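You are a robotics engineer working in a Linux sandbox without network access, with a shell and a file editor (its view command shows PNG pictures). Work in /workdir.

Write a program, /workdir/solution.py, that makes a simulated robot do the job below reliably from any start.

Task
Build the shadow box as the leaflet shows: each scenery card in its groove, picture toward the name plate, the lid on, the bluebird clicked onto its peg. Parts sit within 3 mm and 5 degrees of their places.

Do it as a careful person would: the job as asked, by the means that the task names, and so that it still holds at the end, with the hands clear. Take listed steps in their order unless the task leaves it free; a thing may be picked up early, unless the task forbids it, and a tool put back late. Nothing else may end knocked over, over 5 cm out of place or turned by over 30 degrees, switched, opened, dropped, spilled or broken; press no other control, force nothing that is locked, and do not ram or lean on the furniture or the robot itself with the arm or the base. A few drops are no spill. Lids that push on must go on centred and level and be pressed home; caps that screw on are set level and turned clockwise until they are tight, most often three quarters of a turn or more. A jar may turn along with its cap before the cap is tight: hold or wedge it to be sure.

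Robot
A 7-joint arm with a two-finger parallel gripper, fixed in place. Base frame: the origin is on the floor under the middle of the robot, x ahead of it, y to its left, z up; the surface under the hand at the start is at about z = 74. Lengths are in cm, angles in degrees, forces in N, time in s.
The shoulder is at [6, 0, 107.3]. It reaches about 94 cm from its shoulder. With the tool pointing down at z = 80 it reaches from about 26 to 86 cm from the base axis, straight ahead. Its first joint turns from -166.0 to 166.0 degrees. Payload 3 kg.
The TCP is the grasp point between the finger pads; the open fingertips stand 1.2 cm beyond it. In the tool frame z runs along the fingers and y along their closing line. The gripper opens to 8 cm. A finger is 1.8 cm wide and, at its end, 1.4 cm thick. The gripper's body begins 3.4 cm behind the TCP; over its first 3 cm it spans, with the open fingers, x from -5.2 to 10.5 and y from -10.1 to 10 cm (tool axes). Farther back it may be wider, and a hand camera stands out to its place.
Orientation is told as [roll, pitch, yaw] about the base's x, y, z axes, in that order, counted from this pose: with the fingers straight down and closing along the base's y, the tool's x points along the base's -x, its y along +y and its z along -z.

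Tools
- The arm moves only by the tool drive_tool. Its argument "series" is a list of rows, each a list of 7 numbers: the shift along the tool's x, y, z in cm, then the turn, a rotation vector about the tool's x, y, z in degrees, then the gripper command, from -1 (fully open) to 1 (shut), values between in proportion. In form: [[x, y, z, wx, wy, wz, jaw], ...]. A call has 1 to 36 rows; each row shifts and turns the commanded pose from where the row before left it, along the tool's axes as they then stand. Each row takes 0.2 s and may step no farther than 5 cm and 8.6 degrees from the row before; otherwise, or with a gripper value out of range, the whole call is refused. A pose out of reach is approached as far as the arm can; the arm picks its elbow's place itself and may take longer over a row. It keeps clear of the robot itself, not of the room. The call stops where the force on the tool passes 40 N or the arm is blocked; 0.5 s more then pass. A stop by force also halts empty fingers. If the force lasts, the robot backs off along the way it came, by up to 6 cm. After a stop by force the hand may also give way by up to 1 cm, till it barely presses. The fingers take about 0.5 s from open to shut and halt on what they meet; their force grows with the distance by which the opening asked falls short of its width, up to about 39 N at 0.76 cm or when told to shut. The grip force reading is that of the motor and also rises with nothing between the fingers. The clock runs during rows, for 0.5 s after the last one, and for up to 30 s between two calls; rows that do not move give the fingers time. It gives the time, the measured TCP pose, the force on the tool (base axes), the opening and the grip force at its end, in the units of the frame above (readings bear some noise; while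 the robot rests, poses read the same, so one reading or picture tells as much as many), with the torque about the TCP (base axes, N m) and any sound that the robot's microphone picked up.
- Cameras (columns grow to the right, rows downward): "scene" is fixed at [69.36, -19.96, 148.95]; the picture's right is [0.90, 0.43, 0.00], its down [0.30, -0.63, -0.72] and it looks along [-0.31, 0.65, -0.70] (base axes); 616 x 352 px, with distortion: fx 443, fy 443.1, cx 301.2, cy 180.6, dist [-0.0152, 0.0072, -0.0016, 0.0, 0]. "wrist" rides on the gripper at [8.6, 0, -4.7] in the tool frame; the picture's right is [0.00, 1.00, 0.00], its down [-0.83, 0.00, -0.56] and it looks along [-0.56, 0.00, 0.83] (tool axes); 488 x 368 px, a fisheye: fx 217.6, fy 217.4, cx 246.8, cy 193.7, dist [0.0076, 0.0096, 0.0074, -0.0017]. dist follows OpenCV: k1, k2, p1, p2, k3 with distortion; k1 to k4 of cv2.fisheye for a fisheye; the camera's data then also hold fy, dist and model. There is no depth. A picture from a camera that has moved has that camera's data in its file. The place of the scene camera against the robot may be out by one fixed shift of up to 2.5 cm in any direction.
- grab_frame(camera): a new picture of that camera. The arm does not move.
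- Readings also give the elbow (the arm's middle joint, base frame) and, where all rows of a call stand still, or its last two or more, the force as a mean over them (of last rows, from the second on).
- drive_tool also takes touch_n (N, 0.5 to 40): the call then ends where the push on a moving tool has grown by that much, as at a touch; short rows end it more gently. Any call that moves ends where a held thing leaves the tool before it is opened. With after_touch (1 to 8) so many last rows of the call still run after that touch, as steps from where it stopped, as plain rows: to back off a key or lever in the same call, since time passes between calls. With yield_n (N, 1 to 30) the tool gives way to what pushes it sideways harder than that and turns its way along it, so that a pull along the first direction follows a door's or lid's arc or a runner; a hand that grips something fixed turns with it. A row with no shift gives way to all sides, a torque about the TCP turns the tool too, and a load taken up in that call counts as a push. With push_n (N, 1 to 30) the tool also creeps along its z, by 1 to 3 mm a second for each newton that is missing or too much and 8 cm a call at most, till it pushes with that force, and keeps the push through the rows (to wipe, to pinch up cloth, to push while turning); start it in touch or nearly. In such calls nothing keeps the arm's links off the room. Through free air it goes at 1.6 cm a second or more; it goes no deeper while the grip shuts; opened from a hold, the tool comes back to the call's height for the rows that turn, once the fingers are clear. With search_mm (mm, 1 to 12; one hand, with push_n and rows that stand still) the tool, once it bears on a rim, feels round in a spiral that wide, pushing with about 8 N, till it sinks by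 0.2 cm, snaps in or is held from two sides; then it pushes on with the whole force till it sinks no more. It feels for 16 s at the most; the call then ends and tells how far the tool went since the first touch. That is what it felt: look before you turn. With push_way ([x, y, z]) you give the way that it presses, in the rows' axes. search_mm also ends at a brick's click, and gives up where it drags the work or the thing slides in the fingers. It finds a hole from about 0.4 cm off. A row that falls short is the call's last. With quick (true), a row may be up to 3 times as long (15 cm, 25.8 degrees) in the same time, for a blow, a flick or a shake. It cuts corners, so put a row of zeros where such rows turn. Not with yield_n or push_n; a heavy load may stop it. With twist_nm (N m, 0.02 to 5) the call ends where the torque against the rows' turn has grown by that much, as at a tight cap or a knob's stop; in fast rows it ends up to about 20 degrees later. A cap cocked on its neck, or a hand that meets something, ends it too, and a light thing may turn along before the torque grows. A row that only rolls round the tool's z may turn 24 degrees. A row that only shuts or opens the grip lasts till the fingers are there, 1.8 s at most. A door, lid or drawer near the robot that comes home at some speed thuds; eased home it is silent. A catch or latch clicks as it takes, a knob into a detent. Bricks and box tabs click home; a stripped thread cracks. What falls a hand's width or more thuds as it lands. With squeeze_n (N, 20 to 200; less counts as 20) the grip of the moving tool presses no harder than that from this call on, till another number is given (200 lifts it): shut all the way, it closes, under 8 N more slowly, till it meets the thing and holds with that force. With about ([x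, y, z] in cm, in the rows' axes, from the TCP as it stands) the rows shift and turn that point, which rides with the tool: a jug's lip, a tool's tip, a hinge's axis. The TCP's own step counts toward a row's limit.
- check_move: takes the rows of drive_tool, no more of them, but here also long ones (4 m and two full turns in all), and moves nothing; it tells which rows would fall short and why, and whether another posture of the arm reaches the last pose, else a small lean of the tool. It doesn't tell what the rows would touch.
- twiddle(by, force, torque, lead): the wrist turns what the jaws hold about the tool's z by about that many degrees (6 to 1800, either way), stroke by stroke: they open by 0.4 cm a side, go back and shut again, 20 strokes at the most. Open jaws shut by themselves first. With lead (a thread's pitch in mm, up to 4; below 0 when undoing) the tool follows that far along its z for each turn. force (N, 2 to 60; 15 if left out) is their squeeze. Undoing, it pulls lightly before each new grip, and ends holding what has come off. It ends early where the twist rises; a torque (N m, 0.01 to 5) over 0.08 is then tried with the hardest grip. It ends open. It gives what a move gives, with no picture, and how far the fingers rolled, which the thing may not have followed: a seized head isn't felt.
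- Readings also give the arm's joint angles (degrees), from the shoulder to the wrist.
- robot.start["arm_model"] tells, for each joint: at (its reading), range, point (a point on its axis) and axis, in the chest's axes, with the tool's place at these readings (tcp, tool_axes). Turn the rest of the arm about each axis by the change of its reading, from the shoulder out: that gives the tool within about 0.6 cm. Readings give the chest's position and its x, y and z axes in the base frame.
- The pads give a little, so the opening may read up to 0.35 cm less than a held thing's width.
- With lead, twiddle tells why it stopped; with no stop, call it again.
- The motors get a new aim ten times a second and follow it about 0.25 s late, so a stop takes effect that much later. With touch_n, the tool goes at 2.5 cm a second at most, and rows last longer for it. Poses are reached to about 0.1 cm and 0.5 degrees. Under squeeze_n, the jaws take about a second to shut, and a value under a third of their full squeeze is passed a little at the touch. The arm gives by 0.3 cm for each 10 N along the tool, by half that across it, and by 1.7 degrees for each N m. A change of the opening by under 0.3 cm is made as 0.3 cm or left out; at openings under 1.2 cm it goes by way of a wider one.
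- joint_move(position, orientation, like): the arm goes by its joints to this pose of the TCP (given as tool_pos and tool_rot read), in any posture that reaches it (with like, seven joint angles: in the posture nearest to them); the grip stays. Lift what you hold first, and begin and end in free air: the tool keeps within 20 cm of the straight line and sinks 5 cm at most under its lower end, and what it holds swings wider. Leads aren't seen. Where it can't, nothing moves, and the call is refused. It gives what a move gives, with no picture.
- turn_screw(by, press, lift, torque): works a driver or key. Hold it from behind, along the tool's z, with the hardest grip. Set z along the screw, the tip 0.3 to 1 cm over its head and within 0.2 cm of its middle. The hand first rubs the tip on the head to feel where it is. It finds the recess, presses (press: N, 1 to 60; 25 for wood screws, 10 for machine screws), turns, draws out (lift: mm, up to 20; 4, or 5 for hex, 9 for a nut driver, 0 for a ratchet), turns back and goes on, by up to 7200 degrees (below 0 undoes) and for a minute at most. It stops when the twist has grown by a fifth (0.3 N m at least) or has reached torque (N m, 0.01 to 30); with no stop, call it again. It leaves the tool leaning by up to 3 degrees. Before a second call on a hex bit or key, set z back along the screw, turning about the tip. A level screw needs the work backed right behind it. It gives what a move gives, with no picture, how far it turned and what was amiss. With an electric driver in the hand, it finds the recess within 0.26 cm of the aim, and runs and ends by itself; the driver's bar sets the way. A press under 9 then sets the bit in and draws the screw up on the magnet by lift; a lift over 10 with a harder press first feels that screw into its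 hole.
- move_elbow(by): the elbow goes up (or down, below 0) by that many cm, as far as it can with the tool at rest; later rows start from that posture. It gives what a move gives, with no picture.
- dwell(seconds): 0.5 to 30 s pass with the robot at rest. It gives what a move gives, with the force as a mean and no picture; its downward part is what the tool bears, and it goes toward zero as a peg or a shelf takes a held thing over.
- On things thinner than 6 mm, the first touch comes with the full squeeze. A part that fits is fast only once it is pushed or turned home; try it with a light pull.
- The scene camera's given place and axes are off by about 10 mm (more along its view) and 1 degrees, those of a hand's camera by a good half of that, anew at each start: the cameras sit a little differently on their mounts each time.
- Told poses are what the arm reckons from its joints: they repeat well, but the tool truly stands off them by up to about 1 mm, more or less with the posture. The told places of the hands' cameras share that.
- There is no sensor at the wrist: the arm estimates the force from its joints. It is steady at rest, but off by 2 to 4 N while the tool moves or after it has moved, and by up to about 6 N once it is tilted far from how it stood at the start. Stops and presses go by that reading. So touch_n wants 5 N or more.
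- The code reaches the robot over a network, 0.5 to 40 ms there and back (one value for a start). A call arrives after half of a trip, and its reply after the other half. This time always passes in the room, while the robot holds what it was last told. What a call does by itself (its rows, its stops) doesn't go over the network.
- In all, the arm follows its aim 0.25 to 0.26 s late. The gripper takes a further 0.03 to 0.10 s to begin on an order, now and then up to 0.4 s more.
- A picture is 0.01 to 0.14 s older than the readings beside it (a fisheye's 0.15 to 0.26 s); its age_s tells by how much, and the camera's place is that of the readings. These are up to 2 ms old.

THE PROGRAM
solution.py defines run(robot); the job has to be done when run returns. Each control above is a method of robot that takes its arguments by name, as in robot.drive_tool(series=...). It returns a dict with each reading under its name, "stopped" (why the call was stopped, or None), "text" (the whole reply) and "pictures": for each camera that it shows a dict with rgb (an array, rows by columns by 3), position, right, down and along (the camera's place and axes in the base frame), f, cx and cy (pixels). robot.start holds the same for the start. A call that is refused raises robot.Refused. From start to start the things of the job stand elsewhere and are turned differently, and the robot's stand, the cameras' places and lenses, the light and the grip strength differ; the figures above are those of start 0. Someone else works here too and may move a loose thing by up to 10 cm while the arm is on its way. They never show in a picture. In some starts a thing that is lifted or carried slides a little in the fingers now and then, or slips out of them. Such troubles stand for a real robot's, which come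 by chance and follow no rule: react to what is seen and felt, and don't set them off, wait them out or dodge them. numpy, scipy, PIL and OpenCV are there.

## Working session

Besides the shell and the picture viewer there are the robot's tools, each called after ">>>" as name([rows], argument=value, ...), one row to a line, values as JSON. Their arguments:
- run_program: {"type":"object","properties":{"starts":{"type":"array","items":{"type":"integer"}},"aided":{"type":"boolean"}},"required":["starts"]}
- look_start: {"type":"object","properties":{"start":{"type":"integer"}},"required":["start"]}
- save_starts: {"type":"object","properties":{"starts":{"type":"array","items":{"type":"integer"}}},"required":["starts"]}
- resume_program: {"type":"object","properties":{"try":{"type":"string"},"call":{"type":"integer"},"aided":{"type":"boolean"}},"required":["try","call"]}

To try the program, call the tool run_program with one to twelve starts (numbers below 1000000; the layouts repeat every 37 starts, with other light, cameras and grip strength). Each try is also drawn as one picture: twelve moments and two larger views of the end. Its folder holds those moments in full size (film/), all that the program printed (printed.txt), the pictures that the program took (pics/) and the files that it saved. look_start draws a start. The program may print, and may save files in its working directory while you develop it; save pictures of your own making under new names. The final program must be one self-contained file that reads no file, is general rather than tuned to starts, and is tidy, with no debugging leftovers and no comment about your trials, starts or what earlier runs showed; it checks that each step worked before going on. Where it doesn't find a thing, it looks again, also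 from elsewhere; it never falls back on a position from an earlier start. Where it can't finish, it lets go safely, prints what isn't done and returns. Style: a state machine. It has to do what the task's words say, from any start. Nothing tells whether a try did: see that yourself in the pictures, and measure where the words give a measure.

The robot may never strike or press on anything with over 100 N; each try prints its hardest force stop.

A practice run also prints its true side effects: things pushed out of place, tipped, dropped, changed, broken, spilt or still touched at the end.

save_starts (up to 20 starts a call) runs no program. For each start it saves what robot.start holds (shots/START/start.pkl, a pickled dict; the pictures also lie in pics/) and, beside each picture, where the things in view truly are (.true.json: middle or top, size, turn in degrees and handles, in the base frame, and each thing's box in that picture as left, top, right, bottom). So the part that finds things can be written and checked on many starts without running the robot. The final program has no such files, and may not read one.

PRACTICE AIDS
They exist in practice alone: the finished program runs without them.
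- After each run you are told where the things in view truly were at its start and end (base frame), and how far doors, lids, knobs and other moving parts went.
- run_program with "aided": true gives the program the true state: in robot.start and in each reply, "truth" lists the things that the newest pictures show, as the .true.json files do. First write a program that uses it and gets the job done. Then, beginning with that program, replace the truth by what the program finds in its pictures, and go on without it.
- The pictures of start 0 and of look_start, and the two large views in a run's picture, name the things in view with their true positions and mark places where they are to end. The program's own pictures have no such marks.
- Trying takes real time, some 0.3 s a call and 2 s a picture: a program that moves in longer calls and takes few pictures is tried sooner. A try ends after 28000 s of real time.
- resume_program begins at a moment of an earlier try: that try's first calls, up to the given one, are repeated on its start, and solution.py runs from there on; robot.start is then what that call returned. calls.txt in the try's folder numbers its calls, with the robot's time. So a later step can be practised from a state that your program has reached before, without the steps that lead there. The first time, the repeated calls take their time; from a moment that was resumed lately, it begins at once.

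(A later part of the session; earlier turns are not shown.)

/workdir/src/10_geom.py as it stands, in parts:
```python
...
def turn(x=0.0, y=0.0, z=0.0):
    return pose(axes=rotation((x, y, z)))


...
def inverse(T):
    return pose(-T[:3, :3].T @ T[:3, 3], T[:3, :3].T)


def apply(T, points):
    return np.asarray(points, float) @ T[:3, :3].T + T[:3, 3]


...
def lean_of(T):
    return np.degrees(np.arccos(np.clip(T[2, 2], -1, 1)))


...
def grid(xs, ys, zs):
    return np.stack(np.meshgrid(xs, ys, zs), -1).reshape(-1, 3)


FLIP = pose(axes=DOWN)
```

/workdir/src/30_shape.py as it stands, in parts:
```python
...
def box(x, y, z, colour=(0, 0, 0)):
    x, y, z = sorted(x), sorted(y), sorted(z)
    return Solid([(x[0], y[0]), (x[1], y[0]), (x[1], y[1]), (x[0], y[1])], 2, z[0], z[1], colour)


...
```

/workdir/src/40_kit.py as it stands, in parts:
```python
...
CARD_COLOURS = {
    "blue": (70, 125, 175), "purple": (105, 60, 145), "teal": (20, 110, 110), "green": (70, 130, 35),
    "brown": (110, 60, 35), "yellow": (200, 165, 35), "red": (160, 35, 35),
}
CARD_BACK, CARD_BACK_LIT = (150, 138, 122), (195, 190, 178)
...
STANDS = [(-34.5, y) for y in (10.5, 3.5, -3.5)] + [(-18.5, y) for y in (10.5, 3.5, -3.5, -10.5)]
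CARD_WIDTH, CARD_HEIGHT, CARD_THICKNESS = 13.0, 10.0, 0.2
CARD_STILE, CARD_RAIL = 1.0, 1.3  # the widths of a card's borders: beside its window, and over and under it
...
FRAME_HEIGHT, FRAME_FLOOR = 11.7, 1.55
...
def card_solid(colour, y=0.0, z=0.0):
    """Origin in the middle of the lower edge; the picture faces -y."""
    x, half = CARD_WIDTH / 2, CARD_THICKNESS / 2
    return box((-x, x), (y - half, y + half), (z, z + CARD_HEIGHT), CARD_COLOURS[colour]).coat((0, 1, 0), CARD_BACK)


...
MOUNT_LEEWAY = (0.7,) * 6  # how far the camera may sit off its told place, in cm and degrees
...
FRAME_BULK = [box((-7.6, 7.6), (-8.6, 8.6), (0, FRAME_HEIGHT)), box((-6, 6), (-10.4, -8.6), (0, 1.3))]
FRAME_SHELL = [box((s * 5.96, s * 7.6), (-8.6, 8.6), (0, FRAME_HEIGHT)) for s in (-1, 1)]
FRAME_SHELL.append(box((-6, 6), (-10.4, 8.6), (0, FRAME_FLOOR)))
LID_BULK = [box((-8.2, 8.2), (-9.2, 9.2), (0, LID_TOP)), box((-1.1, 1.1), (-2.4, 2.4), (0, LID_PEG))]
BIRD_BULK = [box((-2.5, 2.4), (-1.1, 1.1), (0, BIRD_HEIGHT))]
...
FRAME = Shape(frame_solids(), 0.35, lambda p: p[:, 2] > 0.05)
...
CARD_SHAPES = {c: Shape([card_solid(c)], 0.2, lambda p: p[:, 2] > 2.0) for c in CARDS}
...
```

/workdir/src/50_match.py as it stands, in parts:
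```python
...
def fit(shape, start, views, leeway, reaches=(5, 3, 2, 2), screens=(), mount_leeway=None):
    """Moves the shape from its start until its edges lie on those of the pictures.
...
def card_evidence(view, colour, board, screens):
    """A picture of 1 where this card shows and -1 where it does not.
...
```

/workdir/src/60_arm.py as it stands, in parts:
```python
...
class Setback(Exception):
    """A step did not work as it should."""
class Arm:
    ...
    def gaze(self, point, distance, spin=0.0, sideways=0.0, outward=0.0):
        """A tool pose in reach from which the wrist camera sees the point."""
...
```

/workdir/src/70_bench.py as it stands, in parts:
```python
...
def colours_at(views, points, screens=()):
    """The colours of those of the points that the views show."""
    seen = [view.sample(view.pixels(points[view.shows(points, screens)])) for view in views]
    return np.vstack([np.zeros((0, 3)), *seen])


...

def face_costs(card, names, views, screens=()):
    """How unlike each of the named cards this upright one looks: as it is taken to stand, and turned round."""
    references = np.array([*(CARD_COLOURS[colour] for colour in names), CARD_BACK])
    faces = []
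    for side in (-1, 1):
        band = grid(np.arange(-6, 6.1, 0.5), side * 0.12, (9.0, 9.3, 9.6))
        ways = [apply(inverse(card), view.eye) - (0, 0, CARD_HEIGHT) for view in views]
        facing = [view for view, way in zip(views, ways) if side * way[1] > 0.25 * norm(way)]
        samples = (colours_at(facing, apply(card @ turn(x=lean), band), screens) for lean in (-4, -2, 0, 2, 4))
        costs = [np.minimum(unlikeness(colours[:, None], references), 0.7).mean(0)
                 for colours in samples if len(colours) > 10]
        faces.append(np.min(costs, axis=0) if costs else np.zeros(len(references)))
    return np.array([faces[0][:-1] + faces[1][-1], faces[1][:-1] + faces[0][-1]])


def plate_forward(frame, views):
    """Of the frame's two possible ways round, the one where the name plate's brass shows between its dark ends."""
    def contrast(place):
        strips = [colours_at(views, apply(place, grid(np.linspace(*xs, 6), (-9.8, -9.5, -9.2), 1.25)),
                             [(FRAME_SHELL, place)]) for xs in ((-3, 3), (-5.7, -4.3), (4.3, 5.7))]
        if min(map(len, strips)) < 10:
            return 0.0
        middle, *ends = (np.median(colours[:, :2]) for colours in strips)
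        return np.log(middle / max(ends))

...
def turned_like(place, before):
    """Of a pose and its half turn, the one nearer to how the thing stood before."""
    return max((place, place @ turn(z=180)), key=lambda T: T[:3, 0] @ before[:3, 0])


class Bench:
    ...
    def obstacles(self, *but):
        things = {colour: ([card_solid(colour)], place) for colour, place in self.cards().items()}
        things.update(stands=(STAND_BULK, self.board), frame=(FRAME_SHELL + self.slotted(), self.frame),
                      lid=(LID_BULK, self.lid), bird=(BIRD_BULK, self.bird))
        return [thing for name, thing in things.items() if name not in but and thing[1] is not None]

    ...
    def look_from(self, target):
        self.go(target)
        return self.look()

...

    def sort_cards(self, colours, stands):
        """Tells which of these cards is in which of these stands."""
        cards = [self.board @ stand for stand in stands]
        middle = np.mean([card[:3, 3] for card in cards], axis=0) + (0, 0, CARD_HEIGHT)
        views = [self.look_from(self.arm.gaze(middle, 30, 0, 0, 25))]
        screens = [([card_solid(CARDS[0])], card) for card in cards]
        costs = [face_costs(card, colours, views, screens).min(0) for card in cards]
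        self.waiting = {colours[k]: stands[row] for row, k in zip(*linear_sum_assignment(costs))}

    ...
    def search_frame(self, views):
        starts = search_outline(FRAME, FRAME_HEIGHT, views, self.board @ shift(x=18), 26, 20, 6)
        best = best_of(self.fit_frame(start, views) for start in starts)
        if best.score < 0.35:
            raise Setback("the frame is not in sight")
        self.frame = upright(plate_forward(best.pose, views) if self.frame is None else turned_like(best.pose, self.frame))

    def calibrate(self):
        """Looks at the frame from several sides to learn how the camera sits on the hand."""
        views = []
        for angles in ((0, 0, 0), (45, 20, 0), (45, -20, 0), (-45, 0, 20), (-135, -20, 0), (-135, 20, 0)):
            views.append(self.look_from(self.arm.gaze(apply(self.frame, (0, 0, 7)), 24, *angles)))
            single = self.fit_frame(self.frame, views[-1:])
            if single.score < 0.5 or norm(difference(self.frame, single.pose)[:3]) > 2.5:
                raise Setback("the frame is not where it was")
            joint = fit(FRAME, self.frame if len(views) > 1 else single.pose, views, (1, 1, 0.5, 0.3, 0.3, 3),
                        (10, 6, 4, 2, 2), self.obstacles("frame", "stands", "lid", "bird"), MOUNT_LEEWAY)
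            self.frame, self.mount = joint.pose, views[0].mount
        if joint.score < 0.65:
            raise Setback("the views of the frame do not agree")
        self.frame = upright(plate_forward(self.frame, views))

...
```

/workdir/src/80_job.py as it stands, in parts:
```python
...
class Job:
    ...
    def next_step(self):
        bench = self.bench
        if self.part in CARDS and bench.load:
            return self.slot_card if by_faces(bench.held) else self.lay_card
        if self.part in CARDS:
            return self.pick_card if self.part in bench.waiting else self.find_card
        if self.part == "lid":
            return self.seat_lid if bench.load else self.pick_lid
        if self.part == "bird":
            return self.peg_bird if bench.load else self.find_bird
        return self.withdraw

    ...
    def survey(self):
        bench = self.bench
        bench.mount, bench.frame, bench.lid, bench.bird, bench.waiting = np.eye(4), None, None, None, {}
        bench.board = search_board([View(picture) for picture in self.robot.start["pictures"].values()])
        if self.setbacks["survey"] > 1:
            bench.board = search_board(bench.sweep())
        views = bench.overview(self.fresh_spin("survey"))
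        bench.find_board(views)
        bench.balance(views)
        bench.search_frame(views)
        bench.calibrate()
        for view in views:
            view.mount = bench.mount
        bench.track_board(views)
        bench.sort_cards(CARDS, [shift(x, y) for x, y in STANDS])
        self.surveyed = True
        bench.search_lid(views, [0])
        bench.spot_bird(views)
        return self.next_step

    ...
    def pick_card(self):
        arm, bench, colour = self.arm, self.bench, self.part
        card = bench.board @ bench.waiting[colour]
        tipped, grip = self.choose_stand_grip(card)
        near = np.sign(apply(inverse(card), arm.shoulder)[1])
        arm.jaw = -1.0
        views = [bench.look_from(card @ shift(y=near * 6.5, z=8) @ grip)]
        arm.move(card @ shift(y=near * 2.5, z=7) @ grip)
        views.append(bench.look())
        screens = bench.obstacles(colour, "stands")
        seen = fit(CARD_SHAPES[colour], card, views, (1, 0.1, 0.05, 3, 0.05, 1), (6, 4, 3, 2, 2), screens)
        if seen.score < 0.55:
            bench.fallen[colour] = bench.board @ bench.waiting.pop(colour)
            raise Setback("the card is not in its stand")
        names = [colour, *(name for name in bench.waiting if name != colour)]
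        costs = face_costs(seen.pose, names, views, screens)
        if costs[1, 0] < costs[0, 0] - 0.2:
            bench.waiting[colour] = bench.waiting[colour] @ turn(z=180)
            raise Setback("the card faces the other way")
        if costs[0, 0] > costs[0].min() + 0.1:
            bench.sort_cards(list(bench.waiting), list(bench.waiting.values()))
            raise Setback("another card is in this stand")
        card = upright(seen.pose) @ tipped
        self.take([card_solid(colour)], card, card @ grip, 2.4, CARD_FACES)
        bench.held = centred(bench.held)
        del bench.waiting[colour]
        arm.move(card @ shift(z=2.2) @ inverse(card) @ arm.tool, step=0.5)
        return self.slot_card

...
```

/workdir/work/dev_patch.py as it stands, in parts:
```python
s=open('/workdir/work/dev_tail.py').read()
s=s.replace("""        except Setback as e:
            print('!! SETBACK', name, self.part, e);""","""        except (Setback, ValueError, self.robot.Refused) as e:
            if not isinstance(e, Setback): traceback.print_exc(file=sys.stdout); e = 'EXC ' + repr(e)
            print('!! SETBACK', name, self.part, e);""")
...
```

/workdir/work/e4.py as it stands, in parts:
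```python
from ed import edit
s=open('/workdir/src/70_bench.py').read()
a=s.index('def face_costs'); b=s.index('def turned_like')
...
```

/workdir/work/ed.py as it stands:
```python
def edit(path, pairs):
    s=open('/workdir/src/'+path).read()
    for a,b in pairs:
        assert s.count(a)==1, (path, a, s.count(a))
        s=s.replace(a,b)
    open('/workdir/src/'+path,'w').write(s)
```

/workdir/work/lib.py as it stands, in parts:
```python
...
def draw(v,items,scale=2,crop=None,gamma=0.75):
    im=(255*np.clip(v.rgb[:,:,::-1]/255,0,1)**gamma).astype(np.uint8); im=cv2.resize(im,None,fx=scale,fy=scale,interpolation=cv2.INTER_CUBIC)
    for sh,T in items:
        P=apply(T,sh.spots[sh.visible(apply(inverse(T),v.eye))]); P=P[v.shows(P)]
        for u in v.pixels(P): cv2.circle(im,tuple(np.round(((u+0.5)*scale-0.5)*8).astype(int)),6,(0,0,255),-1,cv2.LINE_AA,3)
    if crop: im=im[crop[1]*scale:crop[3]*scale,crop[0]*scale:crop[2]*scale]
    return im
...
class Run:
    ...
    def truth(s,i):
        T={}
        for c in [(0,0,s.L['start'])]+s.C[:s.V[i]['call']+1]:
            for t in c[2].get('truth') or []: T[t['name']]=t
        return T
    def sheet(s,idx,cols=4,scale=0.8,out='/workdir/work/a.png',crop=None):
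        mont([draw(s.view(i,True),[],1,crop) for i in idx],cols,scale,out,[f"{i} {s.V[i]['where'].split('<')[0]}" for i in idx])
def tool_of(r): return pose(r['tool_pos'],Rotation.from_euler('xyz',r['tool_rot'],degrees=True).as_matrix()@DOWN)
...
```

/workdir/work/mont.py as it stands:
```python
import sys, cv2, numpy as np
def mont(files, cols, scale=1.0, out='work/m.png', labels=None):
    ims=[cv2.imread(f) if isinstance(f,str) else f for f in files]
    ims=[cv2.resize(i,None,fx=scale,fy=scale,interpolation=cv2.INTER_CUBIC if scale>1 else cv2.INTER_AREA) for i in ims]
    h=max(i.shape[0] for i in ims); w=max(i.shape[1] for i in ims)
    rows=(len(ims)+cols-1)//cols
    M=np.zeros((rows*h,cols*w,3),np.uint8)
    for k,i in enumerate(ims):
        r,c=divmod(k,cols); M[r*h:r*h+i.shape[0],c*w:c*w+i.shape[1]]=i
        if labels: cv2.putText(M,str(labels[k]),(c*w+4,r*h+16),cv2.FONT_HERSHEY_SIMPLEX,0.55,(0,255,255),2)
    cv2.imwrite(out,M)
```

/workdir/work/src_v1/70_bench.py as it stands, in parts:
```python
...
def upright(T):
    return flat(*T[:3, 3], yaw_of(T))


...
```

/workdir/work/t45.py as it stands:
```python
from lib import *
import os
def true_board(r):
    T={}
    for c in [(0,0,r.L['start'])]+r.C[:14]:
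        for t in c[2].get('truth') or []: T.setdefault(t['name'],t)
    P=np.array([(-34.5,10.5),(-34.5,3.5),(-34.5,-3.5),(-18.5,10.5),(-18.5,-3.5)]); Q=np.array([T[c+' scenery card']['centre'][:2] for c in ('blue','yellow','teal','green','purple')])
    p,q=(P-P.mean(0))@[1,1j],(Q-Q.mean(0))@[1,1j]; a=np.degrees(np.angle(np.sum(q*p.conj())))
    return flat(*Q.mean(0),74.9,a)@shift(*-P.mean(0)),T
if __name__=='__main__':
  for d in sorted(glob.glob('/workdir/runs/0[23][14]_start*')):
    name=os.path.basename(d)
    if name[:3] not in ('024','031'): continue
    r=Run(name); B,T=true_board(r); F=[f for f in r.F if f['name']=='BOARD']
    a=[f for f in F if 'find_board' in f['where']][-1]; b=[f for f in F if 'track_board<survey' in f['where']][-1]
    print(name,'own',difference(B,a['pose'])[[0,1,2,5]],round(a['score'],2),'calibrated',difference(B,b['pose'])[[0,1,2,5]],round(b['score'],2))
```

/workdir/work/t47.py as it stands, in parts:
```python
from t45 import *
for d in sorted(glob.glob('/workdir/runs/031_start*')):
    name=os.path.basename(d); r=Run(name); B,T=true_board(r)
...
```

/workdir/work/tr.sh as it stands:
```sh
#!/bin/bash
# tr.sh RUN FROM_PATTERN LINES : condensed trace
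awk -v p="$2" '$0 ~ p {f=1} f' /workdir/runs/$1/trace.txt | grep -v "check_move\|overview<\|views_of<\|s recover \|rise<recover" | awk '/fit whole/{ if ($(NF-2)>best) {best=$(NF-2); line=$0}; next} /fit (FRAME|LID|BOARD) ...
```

```bash
cd /workdir/work; cat > e5.py <<'E'
from ed import edit
edit('70_bench.py',[("[(FRAME_SHELL, place)]) for xs","[(FRAME_WALLS, place)]) for xs"),
('''        middle = np.mean([card[:3, 3] for card in cards], axis=0) + (0, 0, CARD_HEIGHT)
        views = [self.look_from(self.arm.gaze(middle, 30, 0, 0, 25))]
''','''        middle = np.mean([apply(card, (0, -3, CARD_HEIGHT)) for card in cards], axis=0)
        views = [self.look_from(self.arm.gaze(middle, 30, 0, sideways, 30)) for sideways in (-12, 12)]
'''),("face_costs(card, colours, views, screens).min(0) for","face_costs(card, colours, views, screens)[0] for"),
('''    def calibrate(self):
        """Looks at the frame from several sides to learn how the camera sits on the hand."""
        views = []
''','''    def calibrate(self, overview):
        """Looks at the frame from several more sides to learn how the camera sits on the hand."""
        views = list(overview)
'''),('''            joint = fit(FRAME, self.frame if len(views) > 1 else single.pose, views, (1, 1, 0.5, 0.3, 0.3, 3),
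                        (10, 6, 4, 2, 2), self.obstacles("frame", "stands", "lid", "bird"), MOUNT_LEEWAY)
''','''            joint = fit(FRAME, self.frame, views, (1, 1, 0.5, 0.3, 0.3, 3), (10, 6, 4, 2, 2), (), MOUNT_LEEWAY)
'''),
('''        self.frame = upright(plate_forward(best.pose, views) if self.frame is None else turned_like(best.pose, self.frame))
''','''        self.frame = upright(best.pose if self.frame is None else turned_like(best.pose, self.frame))
''')])
edit('40_kit.py',[('''FRAME_SHELL = [box((s * 5.96, s * 7.6), (-8.6, 8.6), (0, FRAME_HEIGHT)) for s in (-1, 1)]
FRAME_SHELL.append(box((-6, 6), (-10.4, 8.6), (0, FRAME_FLOOR)))
''','''FRAME_WALLS = [box((s * 5.96, s * 7.6), (-8.6, 8.6), (0, FRAME_HEIGHT)) for s in (-1, 1)]
FRAME_SHELL = [*FRAME_WALLS, box((-6, 6), (-10.4, 8.6), (0, FRAME_FLOOR))]
''')])
edit('80_job.py',[('''        bench.calibrate()
        for view in views:
            view.mount = bench.mount
''','''        bench.calibrate(views)
''')])
E
python3 e5.py; sed -i 's/FRAME_SHELL/FRAME_WALLS/; s/screens).min(0) for/screens)[0] for/' t50.py; python3 t50.py
```

```text
024_start0 [ 0.57 -0.01  0.49 -0.  ] own [0.14 0.25 0.54 0.23 0.28 0.33 0.26] margin [ 0.56  0.26 -0.02  0.38  0.28  0.19  0.22]
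024_start1 [ 0.58 -0.2   0.66 -0.24] own [0.14 0.24 0.52 0.22 0.28 0.35 0.29] margin [0.55 0.24 0.02 0.41 0.33 0.17 0.19]
024_start12 [ 0.52  0.02  0.54 -0.12] own [0.17 0.31 0.53 0.22 0.3  0.32 0.19] margin [ 0.53  0.19 -0.    0.44  0.25  0.23  0.3 ]
024_start13 [ 0.64 -0.09  0.55 -0.45] own [0.19 0.25 0.63 0.33 0.29 0.38 0.34] margin [ 0.5   0.21 -0.11  0.28  0.27  0.15  0.15]
024_start4 [ 0.64  0.01  0.53 -0.01] own [0.14 0.31 0.54 0.26 0.3  0.35 0.26] margin [0.56 0.19 0.   0.37 0.28 0.16 0.22]
024_start6 [ 0.52 -0.01  0.53 -0.05] own [0.16 0.27 0.5  0.22 0.31 0.35 0.23] margin [0.54 0.22 0.05 0.43 0.28 0.19 0.26]
031_start0 [ 0.56 -0.03  0.49  0.01] own [0.14 0.26 0.53 0.24 0.28 0.32 0.24] margin [ 0.56  0.26 -0.    0.38  0.27  0.2   0.24]
031_start1 [ 0.64 -0.22  0.65 -0.24] own [0.13 0.23 0.48 0.2  0.28 0.34 0.23] margin [0.56 0.26 0.06 0.44 0.3  0.19 0.24]
031_start10 [ 0.66  0.05  0.54 -0.06] own [0.16 0.24 0.56 0.24 0.27 0.37 0.22] margin [ 0.54  0.25 -0.03  0.39  0.35  0.16  0.26]
031_start11 [ 0.59 -0.    0.45 -0.02] own [0.14 0.25 0.48 0.21 0.27 0.33 0.23] margin [0.56 0.26 0.05 0.43 0.28 0.2  0.25]
031_start16 [ 0.64 -0.02  0.58  0.06] own [0.16 0.18 0.54 0.22 0.28 0.33 0.  ] margin [ 0.54  0.32 -0.01  0.42  0.16  0.21  0.  ]
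031_start17 [0.01 0.68 0.05 0.59] own [0.17 0.25 0.62 0.32 0.23 0.38 0.31] margin [ 0.53  0.21 -0.12  0.28  0.34  0.14  0.17]
031_start23 [ 0.57 -0.08  0.58 -0.56] own [0.16 0.19 0.57 0.3  0.24 0.37 0.29] margin [ 0.53  0.29 -0.05  0.37  0.38  0.16  0.19]
031_start29 [ 0.63  0.02  0.58 -0.06] own [0.16 0.24 0.47 0.22 0.29 0.35 0.27] margin [0.54 0.23 0.07 0.47 0.28 0.2  0.23]
031_start30 [0.65 0.01 0.49 0.02] own [0.16 0.22 0.58 0.27 0.23 0.36 0.29] margin [ 0.53  0.25 -0.06  0.35  0.35  0.17  0.19]
031_start5 [ 0.    0.64 -0.07  0.53] own [0.18 0.28 0.63 0.35 0.28 0.39 0.22] margin [ 0.52  0.21 -0.1   0.32  0.34  0.13  0.28]
031_start6 [ 0.52 -0.03  0.53 -0.05] own [0.16 0.26 0.51 0.22 0.31 0.35 0.23] margin [0.54 0.23 0.04 0.42 0.28 0.19 0.26]
031_start9 [ 0.68  0.03  0.52 -0.03] own [0.16 0.17 0.64 0.24 0.2  0.41 0.  ] margin [ 0.53  0.33 -0.17  0.39  0.33  0.1   0.  ]
```

```bash
cd /workdir/work; cat > t51.py <<'E'
from t45 import *
ORDER=['blue','yellow','teal','green','red','purple','brown']
A={c:[] for c in ORDER}; P={c:[] for c in ORDER}; C={c:[] for c in ORDER}
for d in sorted(glob.glob('/workdir/runs/031_start*')):
    name=os.path.basename(d); r=Run(name)
    k=[i for i,m in enumerate(r.V) if m['where'].startswith('sort_cards')][0]; board=r.V[k]['board']
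    band=grid(np.arange(-6,6.1,.5),-0.12,(9.2,9.4))
    for f in r.F:
        if f['name'] in ORDER and f['where']=='pick_card' and f['score']>0.7:
            for store,idx in ((A,[k]),(P,f['views'][:1])):
                cs=colours_at([r.view(i,True) for i in idx],apply(f['pose'],band))
                if len(cs)>10: store[f['name']].append(np.median(cs,0))
            costs=face_costs(f['start'],ORDER,[r.view(i,True) for i in f['views']]); j=ORDER.index(f['name']); C[f['name']].append((costs[0,j],np.delete(costs[0],j).min(),costs[1,j]))
for c in ORDER:
    print(c,CARD_COLOURS[c],'sort',np.median(A[c],0).round(),np.min(A[c],0).round(),np.max(A[c],0).round(),'pick',np.median(P[c],0).round(),np.min(P[c],0).round(),np.max(P[c],0).round())
    x=np.array(C[c]); print('    own',x[:,0].min().round(2),x[:,0].max().round(2),'margin',(x[:,1]-x[:,0]).min().round(2),'turned',(x[:,2]-x[:,0]).min().round(2))
E
python3 t51.py
```

```text
blue (70, 125, 175) sort [ 62.  96. 128.] [ 54.  86. 115.] [ 71. 109. 144.] pick [ 56.  87. 118.] [ 50.  77. 101.] [ 62.  95. 126.]
    own 0.15 0.21 margin 0.38 turned -0.0
yellow (200, 165, 35) sort [144. 114.  18.] [125.  98.  13.] [167. 134.  32.] pick [140. 111.  21.] [130. 103.  18.] [166. 133.  31.]
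    own 0.19 0.32 margin 0.25 turned -0.04
teal (20, 110, 110) sort [22. 64. 62.] [15. 53. 52.] [43. 78. 74.] pick [22. 61. 58.] [17. 50. 47.] [25. 67. 67.]
    own 0.41 0.54 margin -0.08 turned -0.27
green (70, 130, 35) sort [60. 94. 25.] [47. 77. 16.] [ 66. 105.  29.] pick [54. 85. 23.] [47. 78. 21.] [65. 99. 31.]
    own 0.21 0.32 margin 0.21 turned -0.01
red (160, 35, 35) sort [100.  20.  14.] [65. 16. 11.] [113.  44.  32.] pick [106.  29.  23.] [52. 23. 15.] [124.  35.  29.]
    own 0.23 0.7 margin -0.49 turned -0.43
purple (105, 60, 145) sort [63. 43. 83.] [49. 34. 67.] [71. 50. 93.] pick [66. 47. 86.] [57. 41. 74.] [ 77.  55. 100.]
    own 0.34 0.4 margin 0.12 turned -0.06
brown (110, 60, 35) sort [67. 47. 33.] [52. 33. 19.] [92. 75. 62.] pick [65. 37. 21.] [49. 26. 13.] [76. 46. 27.]
    own 0.15 0.26 margin 0.26 turned -0.02
```

```bash
cd /workdir/work; cat > e6.py <<'E'
from ed import edit
edit('40_kit.py',[('"teal": (20, 110, 110)','"teal": (30, 100, 98)')])
edit('70_bench.py',[('def face_costs(card, names, views, screens=()):','def face_costs(card, names, views, screens=(), leans=(0,)):'),
('np.array([*(CARD_COLOURS[colour] for colour in names), CARD_BACK])','np.array([*(np.multiply(CARD_COLOURS[colour], 0.7) for colour in names), CARD_BACK])'),
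('for lean in (-4, -2, 0, 2, 4))','for lean in leans)'),
('face_costs(card, colours, views, screens)[0] for','face_costs(card, colours, views, screens, STAND_LEANS)[0] for')])
edit('40_kit.py',[('CARD_WIDTH, CARD_HEIGHT, CARD_THICKNESS =','STAND_LEANS = (-4, -2, 0, 2, 4)  # a card has this much play in its stand\nCARD_WIDTH, CARD_HEIGHT, CARD_THICKNESS =')])
edit('80_job.py',[('''        seen = fit(CARD_SHAPES[colour], card, views, (1, 0.1, 0.05, 3, 0.05, 1), (6, 4, 3, 2, 2), screens)
        if seen.score < 0.55:
            bench.fallen[colour] = bench.board @ bench.waiting.pop(colour)
            raise Setback("the card is not in its stand")
        names = [colour, *(name for name in bench.waiting if name != colour)]
        costs = face_costs(seen.pose, names, views, screens)
        if costs[1, 0] < costs[0, 0] - 0.2:
            bench.waiting[colour] = bench.waiting[colour] @ turn(z=180)
            raise Setback("the card faces the other way")
        if costs[0, 0] > costs[0].min() + 0.1:
            bench.sort_cards(list(bench.waiting), list(bench.waiting.values()))
            raise Setback("another card is in this stand")
''','''        costs = dict(zip(bench.waiting, face_costs(card, bench.waiting, views, screens, STAND_LEANS)[0]))
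        if min(costs.values()) < min(costs[colour] - 0.15, 0.35):
            bench.sort_cards(list(bench.waiting), list(bench.waiting.values()))
            raise Setback("another card is in this stand")
        seen = fit(CARD_SHAPES[colour], card, views, (1, 0.1, 0.05, 3, 0.05, 1), (6, 4, 3, 2, 2), screens)
        if seen.score < 0.55:
            bench.fallen[colour] = bench.board @ bench.waiting.pop(colour)
            raise Setback("the card is not in its stand")
        front, back = face_costs(seen.pose, [colour], views, screens)[:, 0]
        if back < front - 0.2:
            bench.waiting[colour] = bench.waiting[colour] @ turn(z=180)
            raise Setback("the card faces the other way")
''')])
E
python3 e6.py; sed -i 's/screens)\[0\] for/screens,STAND_LEANS)[0] for/' t50.py; python3 t50.py | cut -d']' -f2- | tail -8; sed -i "s/for i in f\['views'\]\]); j=/for i in f['views']],(),STAND_LEANS); c2=face_costs(f['pose'],ORDER,[r.view(i,True) for i in f['views']]); costs[1]=c2[1]-c2[0]+costs[0]; j=/; s/for d in sorted(glob.glob('\/workdir\/runs\/031_start\*')):/for d in [d for d in sorted(glob.glob('\/workdir\/runs\/031_start*')) if not d.endswith('t16')]:/" t51.py; python3 t51.py | grep own
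```

```text
 own [0.1  0.19 0.2  0.2  0.26 0.26 0.  ] margin [0.5  0.33 0.3  0.39 0.2  0.25 0.  ]
 own [0.13 0.21 0.36 0.26 0.18 0.32 0.26] margin [0.49 0.28 0.11 0.34 0.4  0.18 0.19]
 own [0.13 0.18 0.25 0.25 0.21 0.31 0.25] margin [0.49 0.33 0.24 0.37 0.41 0.2  0.2 ]
 own [0.1  0.22 0.19 0.16 0.25 0.27 0.2 ] margin [0.5  0.28 0.31 0.49 0.3  0.24 0.25]
 own [0.12 0.2  0.27 0.22 0.2  0.29 0.23] margin [0.5  0.3  0.22 0.38 0.38 0.21 0.21]
 own [0.14 0.26 0.39 0.31 0.26 0.33 0.18] margin [0.48 0.26 0.11 0.32 0.36 0.17 0.29]
 own [0.11 0.26 0.2  0.21 0.29 0.28 0.2 ] margin [0.49 0.27 0.32 0.39 0.29 0.23 0.26]
 own [0.15 0.15 0.39 0.21 0.16 0.35 0.  ] margin [0.48 0.38 0.06 0.38 0.35 0.13 0.  ]
    own 0.11 0.16 margin 0.47 turned 0.43
    own 0.16 0.28 margin 0.28 turned 0.46
    own 0.16 0.25 margin 0.19 turned 0.41
    own 0.18 0.26 margin 0.24 turned 0.36
    own 0.17 0.26 margin 0.21 turned 0.47
    own 0.29 0.35 margin 0.13 turned 0.29
brown (110, 60, 35) sort [67. 47. 33.] [52. 33. 19.] [92. 75. 62.] pick [65. 37. 21.] [49. 26. 13.] [76. 46. 27.]
    own 0.1 0.22 margin 0.28 turned 0.26
```

```bash
cd /workdir; work/tr.sh 031_start10 "pick_card blue" 26 | cut -c1-190; cd work; cat > t48.py <<'E'
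from t45 import *
r=Run('031_start10'); B,T=true_board(r)
for i in (11,14,17):
    t=r.truth(i)['blue scenery card']; print(i,t,apply(inverse(B),t['centre']))
r.sheet([15,16,17],3,1.2)
E
python3 t48.py
```

```text
== [1] pick_card blue @20
#22 45s pick_card 20r  p[33.29, 73.0, 92.48] r[0.0, 32.5, -47.2] F[-1.7, 0.6, 0.1] w8.0 q7 88.7  
#24 46s pick_card 4r  p[36.15, 75.88, 91.47] r[-0.1, 33.2, -46.7] F[1.2, 0.9, -0.4] w8.0 q7 91.3  
  fit blue v[10, 11] pick_card at [34.33 81.47 74.82] yaw -46.89 lean 0.27 moved [ 0.03  0.05  0.06 -0.27  0.    0.05] score 0.97 n 417
#26 48s take<pick_card 6r  p[37.85, 77.41, 87.57] r[1.6, 32.7, -46.2] F[0.5, 1.9, 0.0] w2.38 q7 92.3  
#27 50s feel<take<pick_card 7r {t: 8.0} p[37.86, 77.41, 84.51] r[1.6, 32.8, -46.1] F[-1.7, 0.4, -0.4] w2.38 q7 91.4  
#28 53s grip<shut_on<take 7r {sq: 20} p[37.89, 77.41, 84.51] r[1.7, 32.8, -46.1] F[-1.3, 0.7, -0.2] w0.2 q7 91.4  
#29 54s grip<shut_on<take 5r {sq: 200} p[37.89, 77.41, 84.51] r[1.7, 32.8, -46.1] F[-1.3, 0.6, -0.2] w0.2 q7 91.4  
#30 56s pick_card 7r  p[37.88, 77.34, 86.71] r[1.7, 32.7, -46.1] F[-1.6, 2.0, -2.0] w0.2 q7 91.9  
== [2] slot_card blue @30
== [3] regrip_card blue @30
#32 58s regrip_card 36r  p[37.89, 77.31, 99.21] r[1.7, 32.7, -46.1] F[0.8, 2.0, -0.2] w0.0 q7 97.9 stopped in row 4: the held thing left the tool; the commanded pose is now the measured one 
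!! SETBACK regrip_card blue stopped in row 4: the held thing left the tool; the commanded pose is now the measured one
blue: stopped in row 4: the held thing left the tool; the commanded pose is now the measured one
== [4] recover blue @32
  fit BOARD v[12, 13, 14] fitted<track_board<recover at [50.12 49.1  74.79] yaw -46.96 lean 0.08 moved [-0.04 -0.01  0.02 -0.05  0.06 -0.02] score 0.89 n 1129
== [5] find_card blue @41
  fit whole blue v[17, 18, 19] search_card at [49.35 48.73 75.48] yaw -53.13 lean 88.04 moved [ 0.    0.01  0.01  0.05 -0.07  0.18] score 0.99 n 68
== [6] lift_card blue @62
== [7] pinch_card blue @62
== [8] pick_card purple @62
#64 116s pick_card 15r  p[30.19, 55.81, 92.06] r[0.0, 0.0, 133.0] F[0.2, 1.5, 1.5] w7.97 q7 -59.6  
#66 118s pick_card 4r  p[33.15, 58.49, 91.07] r[0.0, 0.0, 133.0] F[-2.7, 0.2, -1.0] w7.97 q7 -60.4  
  fit purple v[23, 24] pick_card at [34.98 60.23 74.85] yaw -47.01 lean 0.26 moved [ 0.03  0.03  0.06 -0.26 -0.01 -0.05] score 0.92 n 424
#68 120s take<pick_card 6r  p[35.0, 60.23, 87.14] r[-0.1, 0.0, 133.0] F[1.1, 1.0, -0.6] w2.44 q7 -60.3  
#69 121s feel<take<pick_card 6r {t: 8.0} p[35.06, 60.3, 84.19] r[-0.1, 0.0, 133.0] F[-0.3, 3.0, -0.3] w2.44 q7 -59.7  
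11 {'name': 'blue scenery card', 'centre': [34.4, 81.5, 79.9], 'size': [13.0, 0.2, 10.0], 'yaw': -47.0, 'tilt': 0, 'foot_top_z': [74.9, 84.9]} [-34.49  10.49   5.  ]
14 {'name': 'blue scenery card', 'centre': [36.4, 79.5, 79.9], 'size': [13.0, 0.2, 10.0], 'yaw': -47.0, 'tilt': 2, 'foot_top_z': [74.9, 84.9]} [-31.66  10.59   5.  ]
17 {'name': 'blue scenery card', 'centre': [36.4, 79.5, 79.9], 'size': [13.0, 0.2, 10.0], 'yaw': -47.0, 'tilt': 2, 'foot_top_z': [74.9, 84.9]} [-31.66  10.59   5.  ]
```

View /workdir/work/a.png

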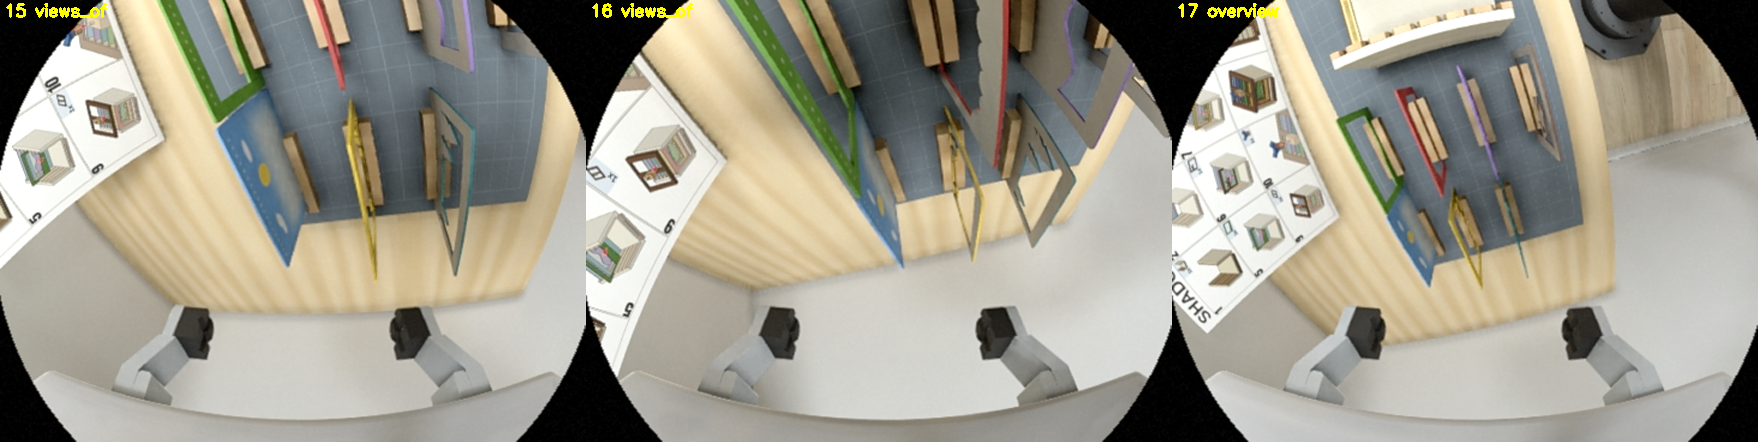

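```bash
cd /workdir; awk '/== \[5\]/{f=1} /== \[6\]/{f=0} f' runs/031_start10/trace.txt | grep "fit whole" | awk '$(NF-2)>0.4' | sed 's/fit_loose_card<sight_card<//' | cut -c1-175 | awk 'NR%2==0' | head -30; cat work/t32.py
```

```text
  fit whole blue v[15, 16] close_sighting at [37.67 84.29 75.93] yaw -47.32 lean 92.26 moved [-0.2  -0.01 -0.    0.22 -0.1   0.74] score 0.42 n 398
  fit whole blue v[15, 16] close_sighting at [39.74 80.28 78.5 ] yaw -75.51 lean 59.13 moved [ 0.32  0.   -0.3   1.44 -1.41  1.12] score 0.41 n 388
  fit whole blue v[15, 16] close_sighting at [40.27 79.22 79.34] yaw -75.25 lean 60.15 moved [-0.13  0.01  0.01  0.01 -0.11  0.11] score 0.42 n 379
  fit whole blue v[15, 16] close_sighting at [38.89 82.36 76.27] yaw -45.61 lean 23.92 moved [-0.01  0.    0.01  0.01  0.07  0.  ] score 0.49 n 403
  fit whole blue v[15, 16] close_sighting at [38.78 82.42 76.36] yaw -45.26 lean 24.02 moved [ 0.25  0.   -0.07  0.04 -1.45 -0.05] score 0.49 n 404
  fit whole blue v[17, 18, 19] search_card at [12.52 57.51 73.74] yaw -44.58 lean 10.99 moved [-3.92 -0.03 -0.37 -0.33 15.82 -0.11] score 0.41 n 668
  fit whole blue v[17, 18, 19] search_card at [36.76 84.47 75.6 ] yaw -38.42 lean 26.17 moved [ 0.94 -0.63 -1.02 -5.23 -9.12 -0.99] score 0.60 n 455
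  fit whole blue v[17, 18, 19] search_card at [39.2  81.75 78.32] yaw -68.65 lean 47.68 moved [-1.62 -0.63  0.15 -8.54 -1.07  1.72] score 0.58 n 439
  fit whole blue v[17, 18, 19] search_card at [40.07 79.92 79.4 ] yaw -78.01 lean 57.83 moved [  0.51  -0.56  -0.05  -6.81 -12.7    5.74] score 0.48 n 436
  fit whole blue v[17, 18, 19] search_card at [35.89 84.93 76.5 ] yaw -26.92 lean 40.81 moved [ 0.48 -1.03 -1.46 -8.64 -2.88 -1.27] score 0.54 n 383
  fit whole blue v[17, 18, 19] search_card at [39.15 82.19 77.82] yaw -68.43 lean 47.99 moved [-1.23 -0.66  0.27 -7.62 -6.73  4.25] score 0.56 n 435
  fit whole blue v[17, 18, 19] search_card at [38.63 82.27 78.49] yaw -73.58 lean 52.96 moved [-1.41 -0.59  0.84 -8.84 -9.29  3.39] score 0.50 n 452
  fit whole blue v[17, 18, 19] search_card at [55.14 52.81 76.11] yaw -53.85 lean 90.82 moved [-0.42 -1.14 -0.33  6.55 -3.54  9.44] score 0.91 n 95
  fit whole blue v[17, 18, 19] search_card at [55.12 52.77 76.38] yaw -54.00 lean 91.01 moved [-0.71 -0.76 -0.23  0.1  -0.73  7.57] score 0.95 n 105
  fit whole blue v[17, 18, 19] search_card at [55.12 52.77 76.17] yaw -54.12 lean 91.40 moved [-0.11 -1.27 -0.1  -1.62 -4.7  12.06] score 0.92 n 96
  fit whole blue v[17, 18, 19] search_card at [55.12 52.77 76.33] yaw -54.02 lean 91.10 moved [-0.69 -0.74 -0.2   0.35 -0.55  8.39] score 0.91 n 106
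  fit whole blue v[17, 18, 19] search_card at [55.13 52.8  76.32] yaw -53.85 lean 90.80 moved [-0.59 -0.77 -0.23  2.04 -2.72  7.07] score 0.93 n 107
  fit whole blue v[17, 18, 19] search_card at [55.13 52.81 76.22] yaw -53.89 lean 90.88 moved [-0.43 -0.8  -0.05  1.26 -2.05  6.88] score 0.94 n 99
  fit whole blue v[17, 18, 19] search_card at [49.35 48.74 75.47] yaw -53.07 lean 88.00 moved [-0.44 -0.83 -1.    5.76 -2.65  6.6 ] score 0.96 n 79
  fit whole blue v[17, 18, 19] search_card at [55.13 52.79 76.2 ] yaw -53.98 lean 91.05 moved [-0.47 -0.92 -0.34  2.39 -3.28  8.91] score 0.93 n 98
  fit whole blue v[17, 18, 19] search_card at [53.16 42.73 75.23] yaw -143.89 lean 30.74 moved [ 1.1   0.07  0.33 -1.72 -4.41  1.75] score 0.62 n 290
  fit whole blue v[17, 18, 19] search_card at [53.89 43.28 75.29] yaw -143.88 lean 4.54 moved [ 0.32 -0.66 -1.12 -4.87  0.61  1.47] score 0.69 n 149
  fit whole blue v[17, 18, 19] search_card at [53.93 43.31 75.29] yaw -143.69 lean 0.72 moved [ 0.5  -0.86 -1.01 -9.77 -1.56  2.34] score 0.50 n 304
  fit whole blue v[17, 18, 19] search_card at [53.92 43.31 75.29] yaw -143.69 lean 0.77 moved [ 0.06 -0.91 -1.01 -9.62  1.62  0.65] score 0.50 n 304
  fit whole blue v[17, 18, 19] search_card at [53.92 43.3  75.29] yaw -143.69 lean 0.81 moved [-0.17 -0.86 -1.13 -9.65  3.4  -0.29] score 0.50 n 305
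  fit whole blue v[17, 18, 19] search_card at [53.93 43.32 75.29] yaw -143.68 lean 0.69 moved [  0.84  -0.78  -1.14 -10.89  -0.66   0.34] score 0.50 n 304
  fit whole blue v[17, 18, 19] search_card at [53.93 43.31 75.29] yaw -143.69 lean 0.68 moved [ 0.66 -0.81 -1.07 -9.57 -3.29  1.96] score 0.50 n 304
  fit whole blue v[20, 21, 22] close_sighting at [37.87 84.88 74.66] yaw -45.92 lean 88.26 moved [-0.17 -0.11 -0.03 -1.75  1.12 -1.12] score 0.45 n 80
  fit whole blue v[20, 21, 22] close_sighting at [49.36 48.64 76.19] yaw -53.74 lean 90.16 moved [-0.53 -1.48 -0.06 -1.25 -0.06 12.9 ] score 0.87 n 129
  fit whole blue v[20, 21, 22] close_sighting at [49.32 48.66 75.99] yaw -53.56 lean 89.95 moved [-0.48 -1.72 -0.14  0.55  0.78 14.3 ] score 0.88 n 122
from lib import *
ims=[];labs=[]
cases=[]
for name in sys.argv[1:]:
    r=Run(name); seen=set()
    groups=[]
    for f in r.F:
        if f['name'].startswith('whole') and len(f['views'])>1 and 'views_of' in r.V[f['views'][0]]['where'] and (not groups or groups[-1][1]!=f['views']): groups.append((f['name'][6:],f['views'],f['start']))
    for c,idx,before in groups:
        t=r.truth(idx[-1]).get(c+' scenery card'); key=(c,tuple(np.round(t['centre'])),idx[0]//60)
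        if key in seen: continue
        seen.add(key); V=[r.view(i) for i in idx]; m=r.V[idx[0]]; board=m['board']
        screens=[(FRAME_SHELL+[card_solid(k,y,FRAME_FLOOR) for k,y in zip(CARDS,GROOVES) if k in m['placed']],m['frame'])]+[([card_solid(k)],board@p) for k,p in m['waiting'].items() if k!=c]
        spot=apply(before,CARD_MIDDLE); t0=time.time()
        b=Bench(None,None); vars(b).update({k:m[k] for k in ('board','frame','lid','bird','waiting','placed')}); b.fallen={c:flat(*spot,t['yaw']+60)@turn(x=90)@pose(-CARD_MIDDLE)}
        s=b.sight_card(c,V,[spot])
        print(name,c,idx,'truth',t['centre'],t['yaw'],t.get('tilt'),'got',apply(s.pose,CARD_MIDDLE),round(yaw_of(s.pose)),round(lean_of(s.pose)),'back up' if s.pose[2,1]>0 else 'front up',round(s.score,2),s.count,'%.1fs'%(time.time()-t0),flush=True)
        sh=Shape(pierced_card(c),0.3); u=V[0].pixels(apply(s.pose,CARD_MIDDLE)).astype(int); x0=int(np.clip(u[0]-90,0,308)); y0=int(np.clip(u[1]-80,0,208))
        ims.append(draw(V[0],[(sh,s.pose)],2,(x0,y0,x0+180,y0+160))); labs.append(f'{c} {idx[0]}')
mont(ims,5,0.75,'a.png',labs)
```

```bash
cd /workdir/work; cat > t52.py <<'E'
from lib import *
import os
tot=Counter()
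for d in sorted(glob.glob('/workdir/runs/0[123][0-9]_start*')):
    name=os.path.basename(d)
    if name[:3] not in ('013','014','023','024','031'): continue
    try: r=Run(name)
    except Exception: continue
    if 'states' not in r.L: continue
    ev=[]; picks=0
    for n,(nm,k,out,w) in enumerate(r.C):
        if nm!='drive_tool': continue
        st=[s for s in r.L['states'] if s[1]<=n][-1]
        if 'shut_on' in w and k.get('squeeze_n')==200 or ('take' in w and 'grip' in w and k.get('squeeze_n')==200): picks+=1
        if out['stopped'] and 'left the tool' in out['stopped']:
            snap=pickle.loads(st[2]); T=tool_of(out); H=snap['bench']['held']; g=apply(inverse(H),(0,0,0))
            ev.append(f"{snap['load']}@{st[0]} t{out['time_s']:.0f} pick{picks} row{out['stopped'].split()[3]} grip x{g[0]:.1f} z{g[2]:.1f} lean{lean_of(T@FLIP):.0f} h{T[2,3]:.0f}")
    print(name,picks,ev)
E
python3 t52.py
```

```text
013_start10 0 []
013_start12 0 []
013_start13 0 ['blue@slot_card t108 pick0 row24: grip x0.0 z9.7 lean0 h99']
013_start35 0 []
014_start0 0 []
014_start1 0 []
014_start12 0 ['bird@set_down_bird t471 pick0 row4: grip x-0.1 z2.8 lean22 h93']
014_start13 0 []
014_start2 0 []
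014_start3 0 []
014_start4 0 []
014_start5 0 ['yellow@slot_card t215 pick0 row12: grip x-0.0 z9.4 lean0 h99']
014_start6 0 []
014_start7 0 []
014_start8 0 []
014_start9 0 ['yellow@slot_card t225 pick0 row7: grip x0.1 z9.4 lean0 h99']
023_start2 15 []
023_start3 5 []
023_start7 17 []
024_start0 12 []
024_start1 2 []
024_start12 12 ['bird@peg_bird t394 pick11 row5: grip x0.0 z2.5 lean0 h94']
024_start13 16 ['bird@peg_bird t417 pick14 row7: grip x0.0 z2.6 lean0 h96']
024_start4 14 ['bird@set_down_bird t345 pick12 row9: grip x-0.4 z1.3 lean1 h96']
024_start6 11 []
031_start0 10 []
031_start1 11 []
031_start10 9 ['blue@regrip_card t58 pick1 row4: grip x5.4 z9.7 lean33 h99']
031_start11 14 []
031_start16 7 []
031_start17 10 []
031_start23 12 []
031_start29 14 ['green@slot_card t205 pick6 row14: grip x-0.1 z9.2 lean0 h99']
031_start30 11 ['bird@set_down_bird t379 pick10 row10: grip x-0.0 z3.1 lean13 h97']
031_start5 7 ['blue@regrip_card t58 pick1 row11: grip x4.0 z9.8 lean11 h99']
031_start6 14 ['bird@peg_bird t352 pick10 row9: grip x-0.0 z2.5 lean0 h96', 'bird@set_down_bird t389 pick11 row4: grip x0.0 z2.8 lean28 h94']
031_start9 9 []
```

```bash
cd /workdir/work; cat > t53.py <<'E'
from t45 import *
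ims=[]
for name,idx,c in (('031_start10',(15,16,17),'blue'),('031_start5',(15,16,17),'blue')):
    r=Run(name)
    for i in idx:
        v=r.view(i); m=r.V[i]
        screens=[(FRAME_SHELL,m['frame'])]+[([card_solid(k)],m['board']@p) for k,p in m['waiting'].items() if k!=c]
        e=card_evidence(v,c,m['board'],screens); ims.append(np.hstack([draw(v,[],1),cv2.cvtColor(np.uint8(127+127*np.clip(e,-1,1)),cv2.COLOR_GRAY2BGR)]))
mont(ims,2,0.85,'a.png',['']*6)
E
python3 t53.py
```

```text
(no output)
```

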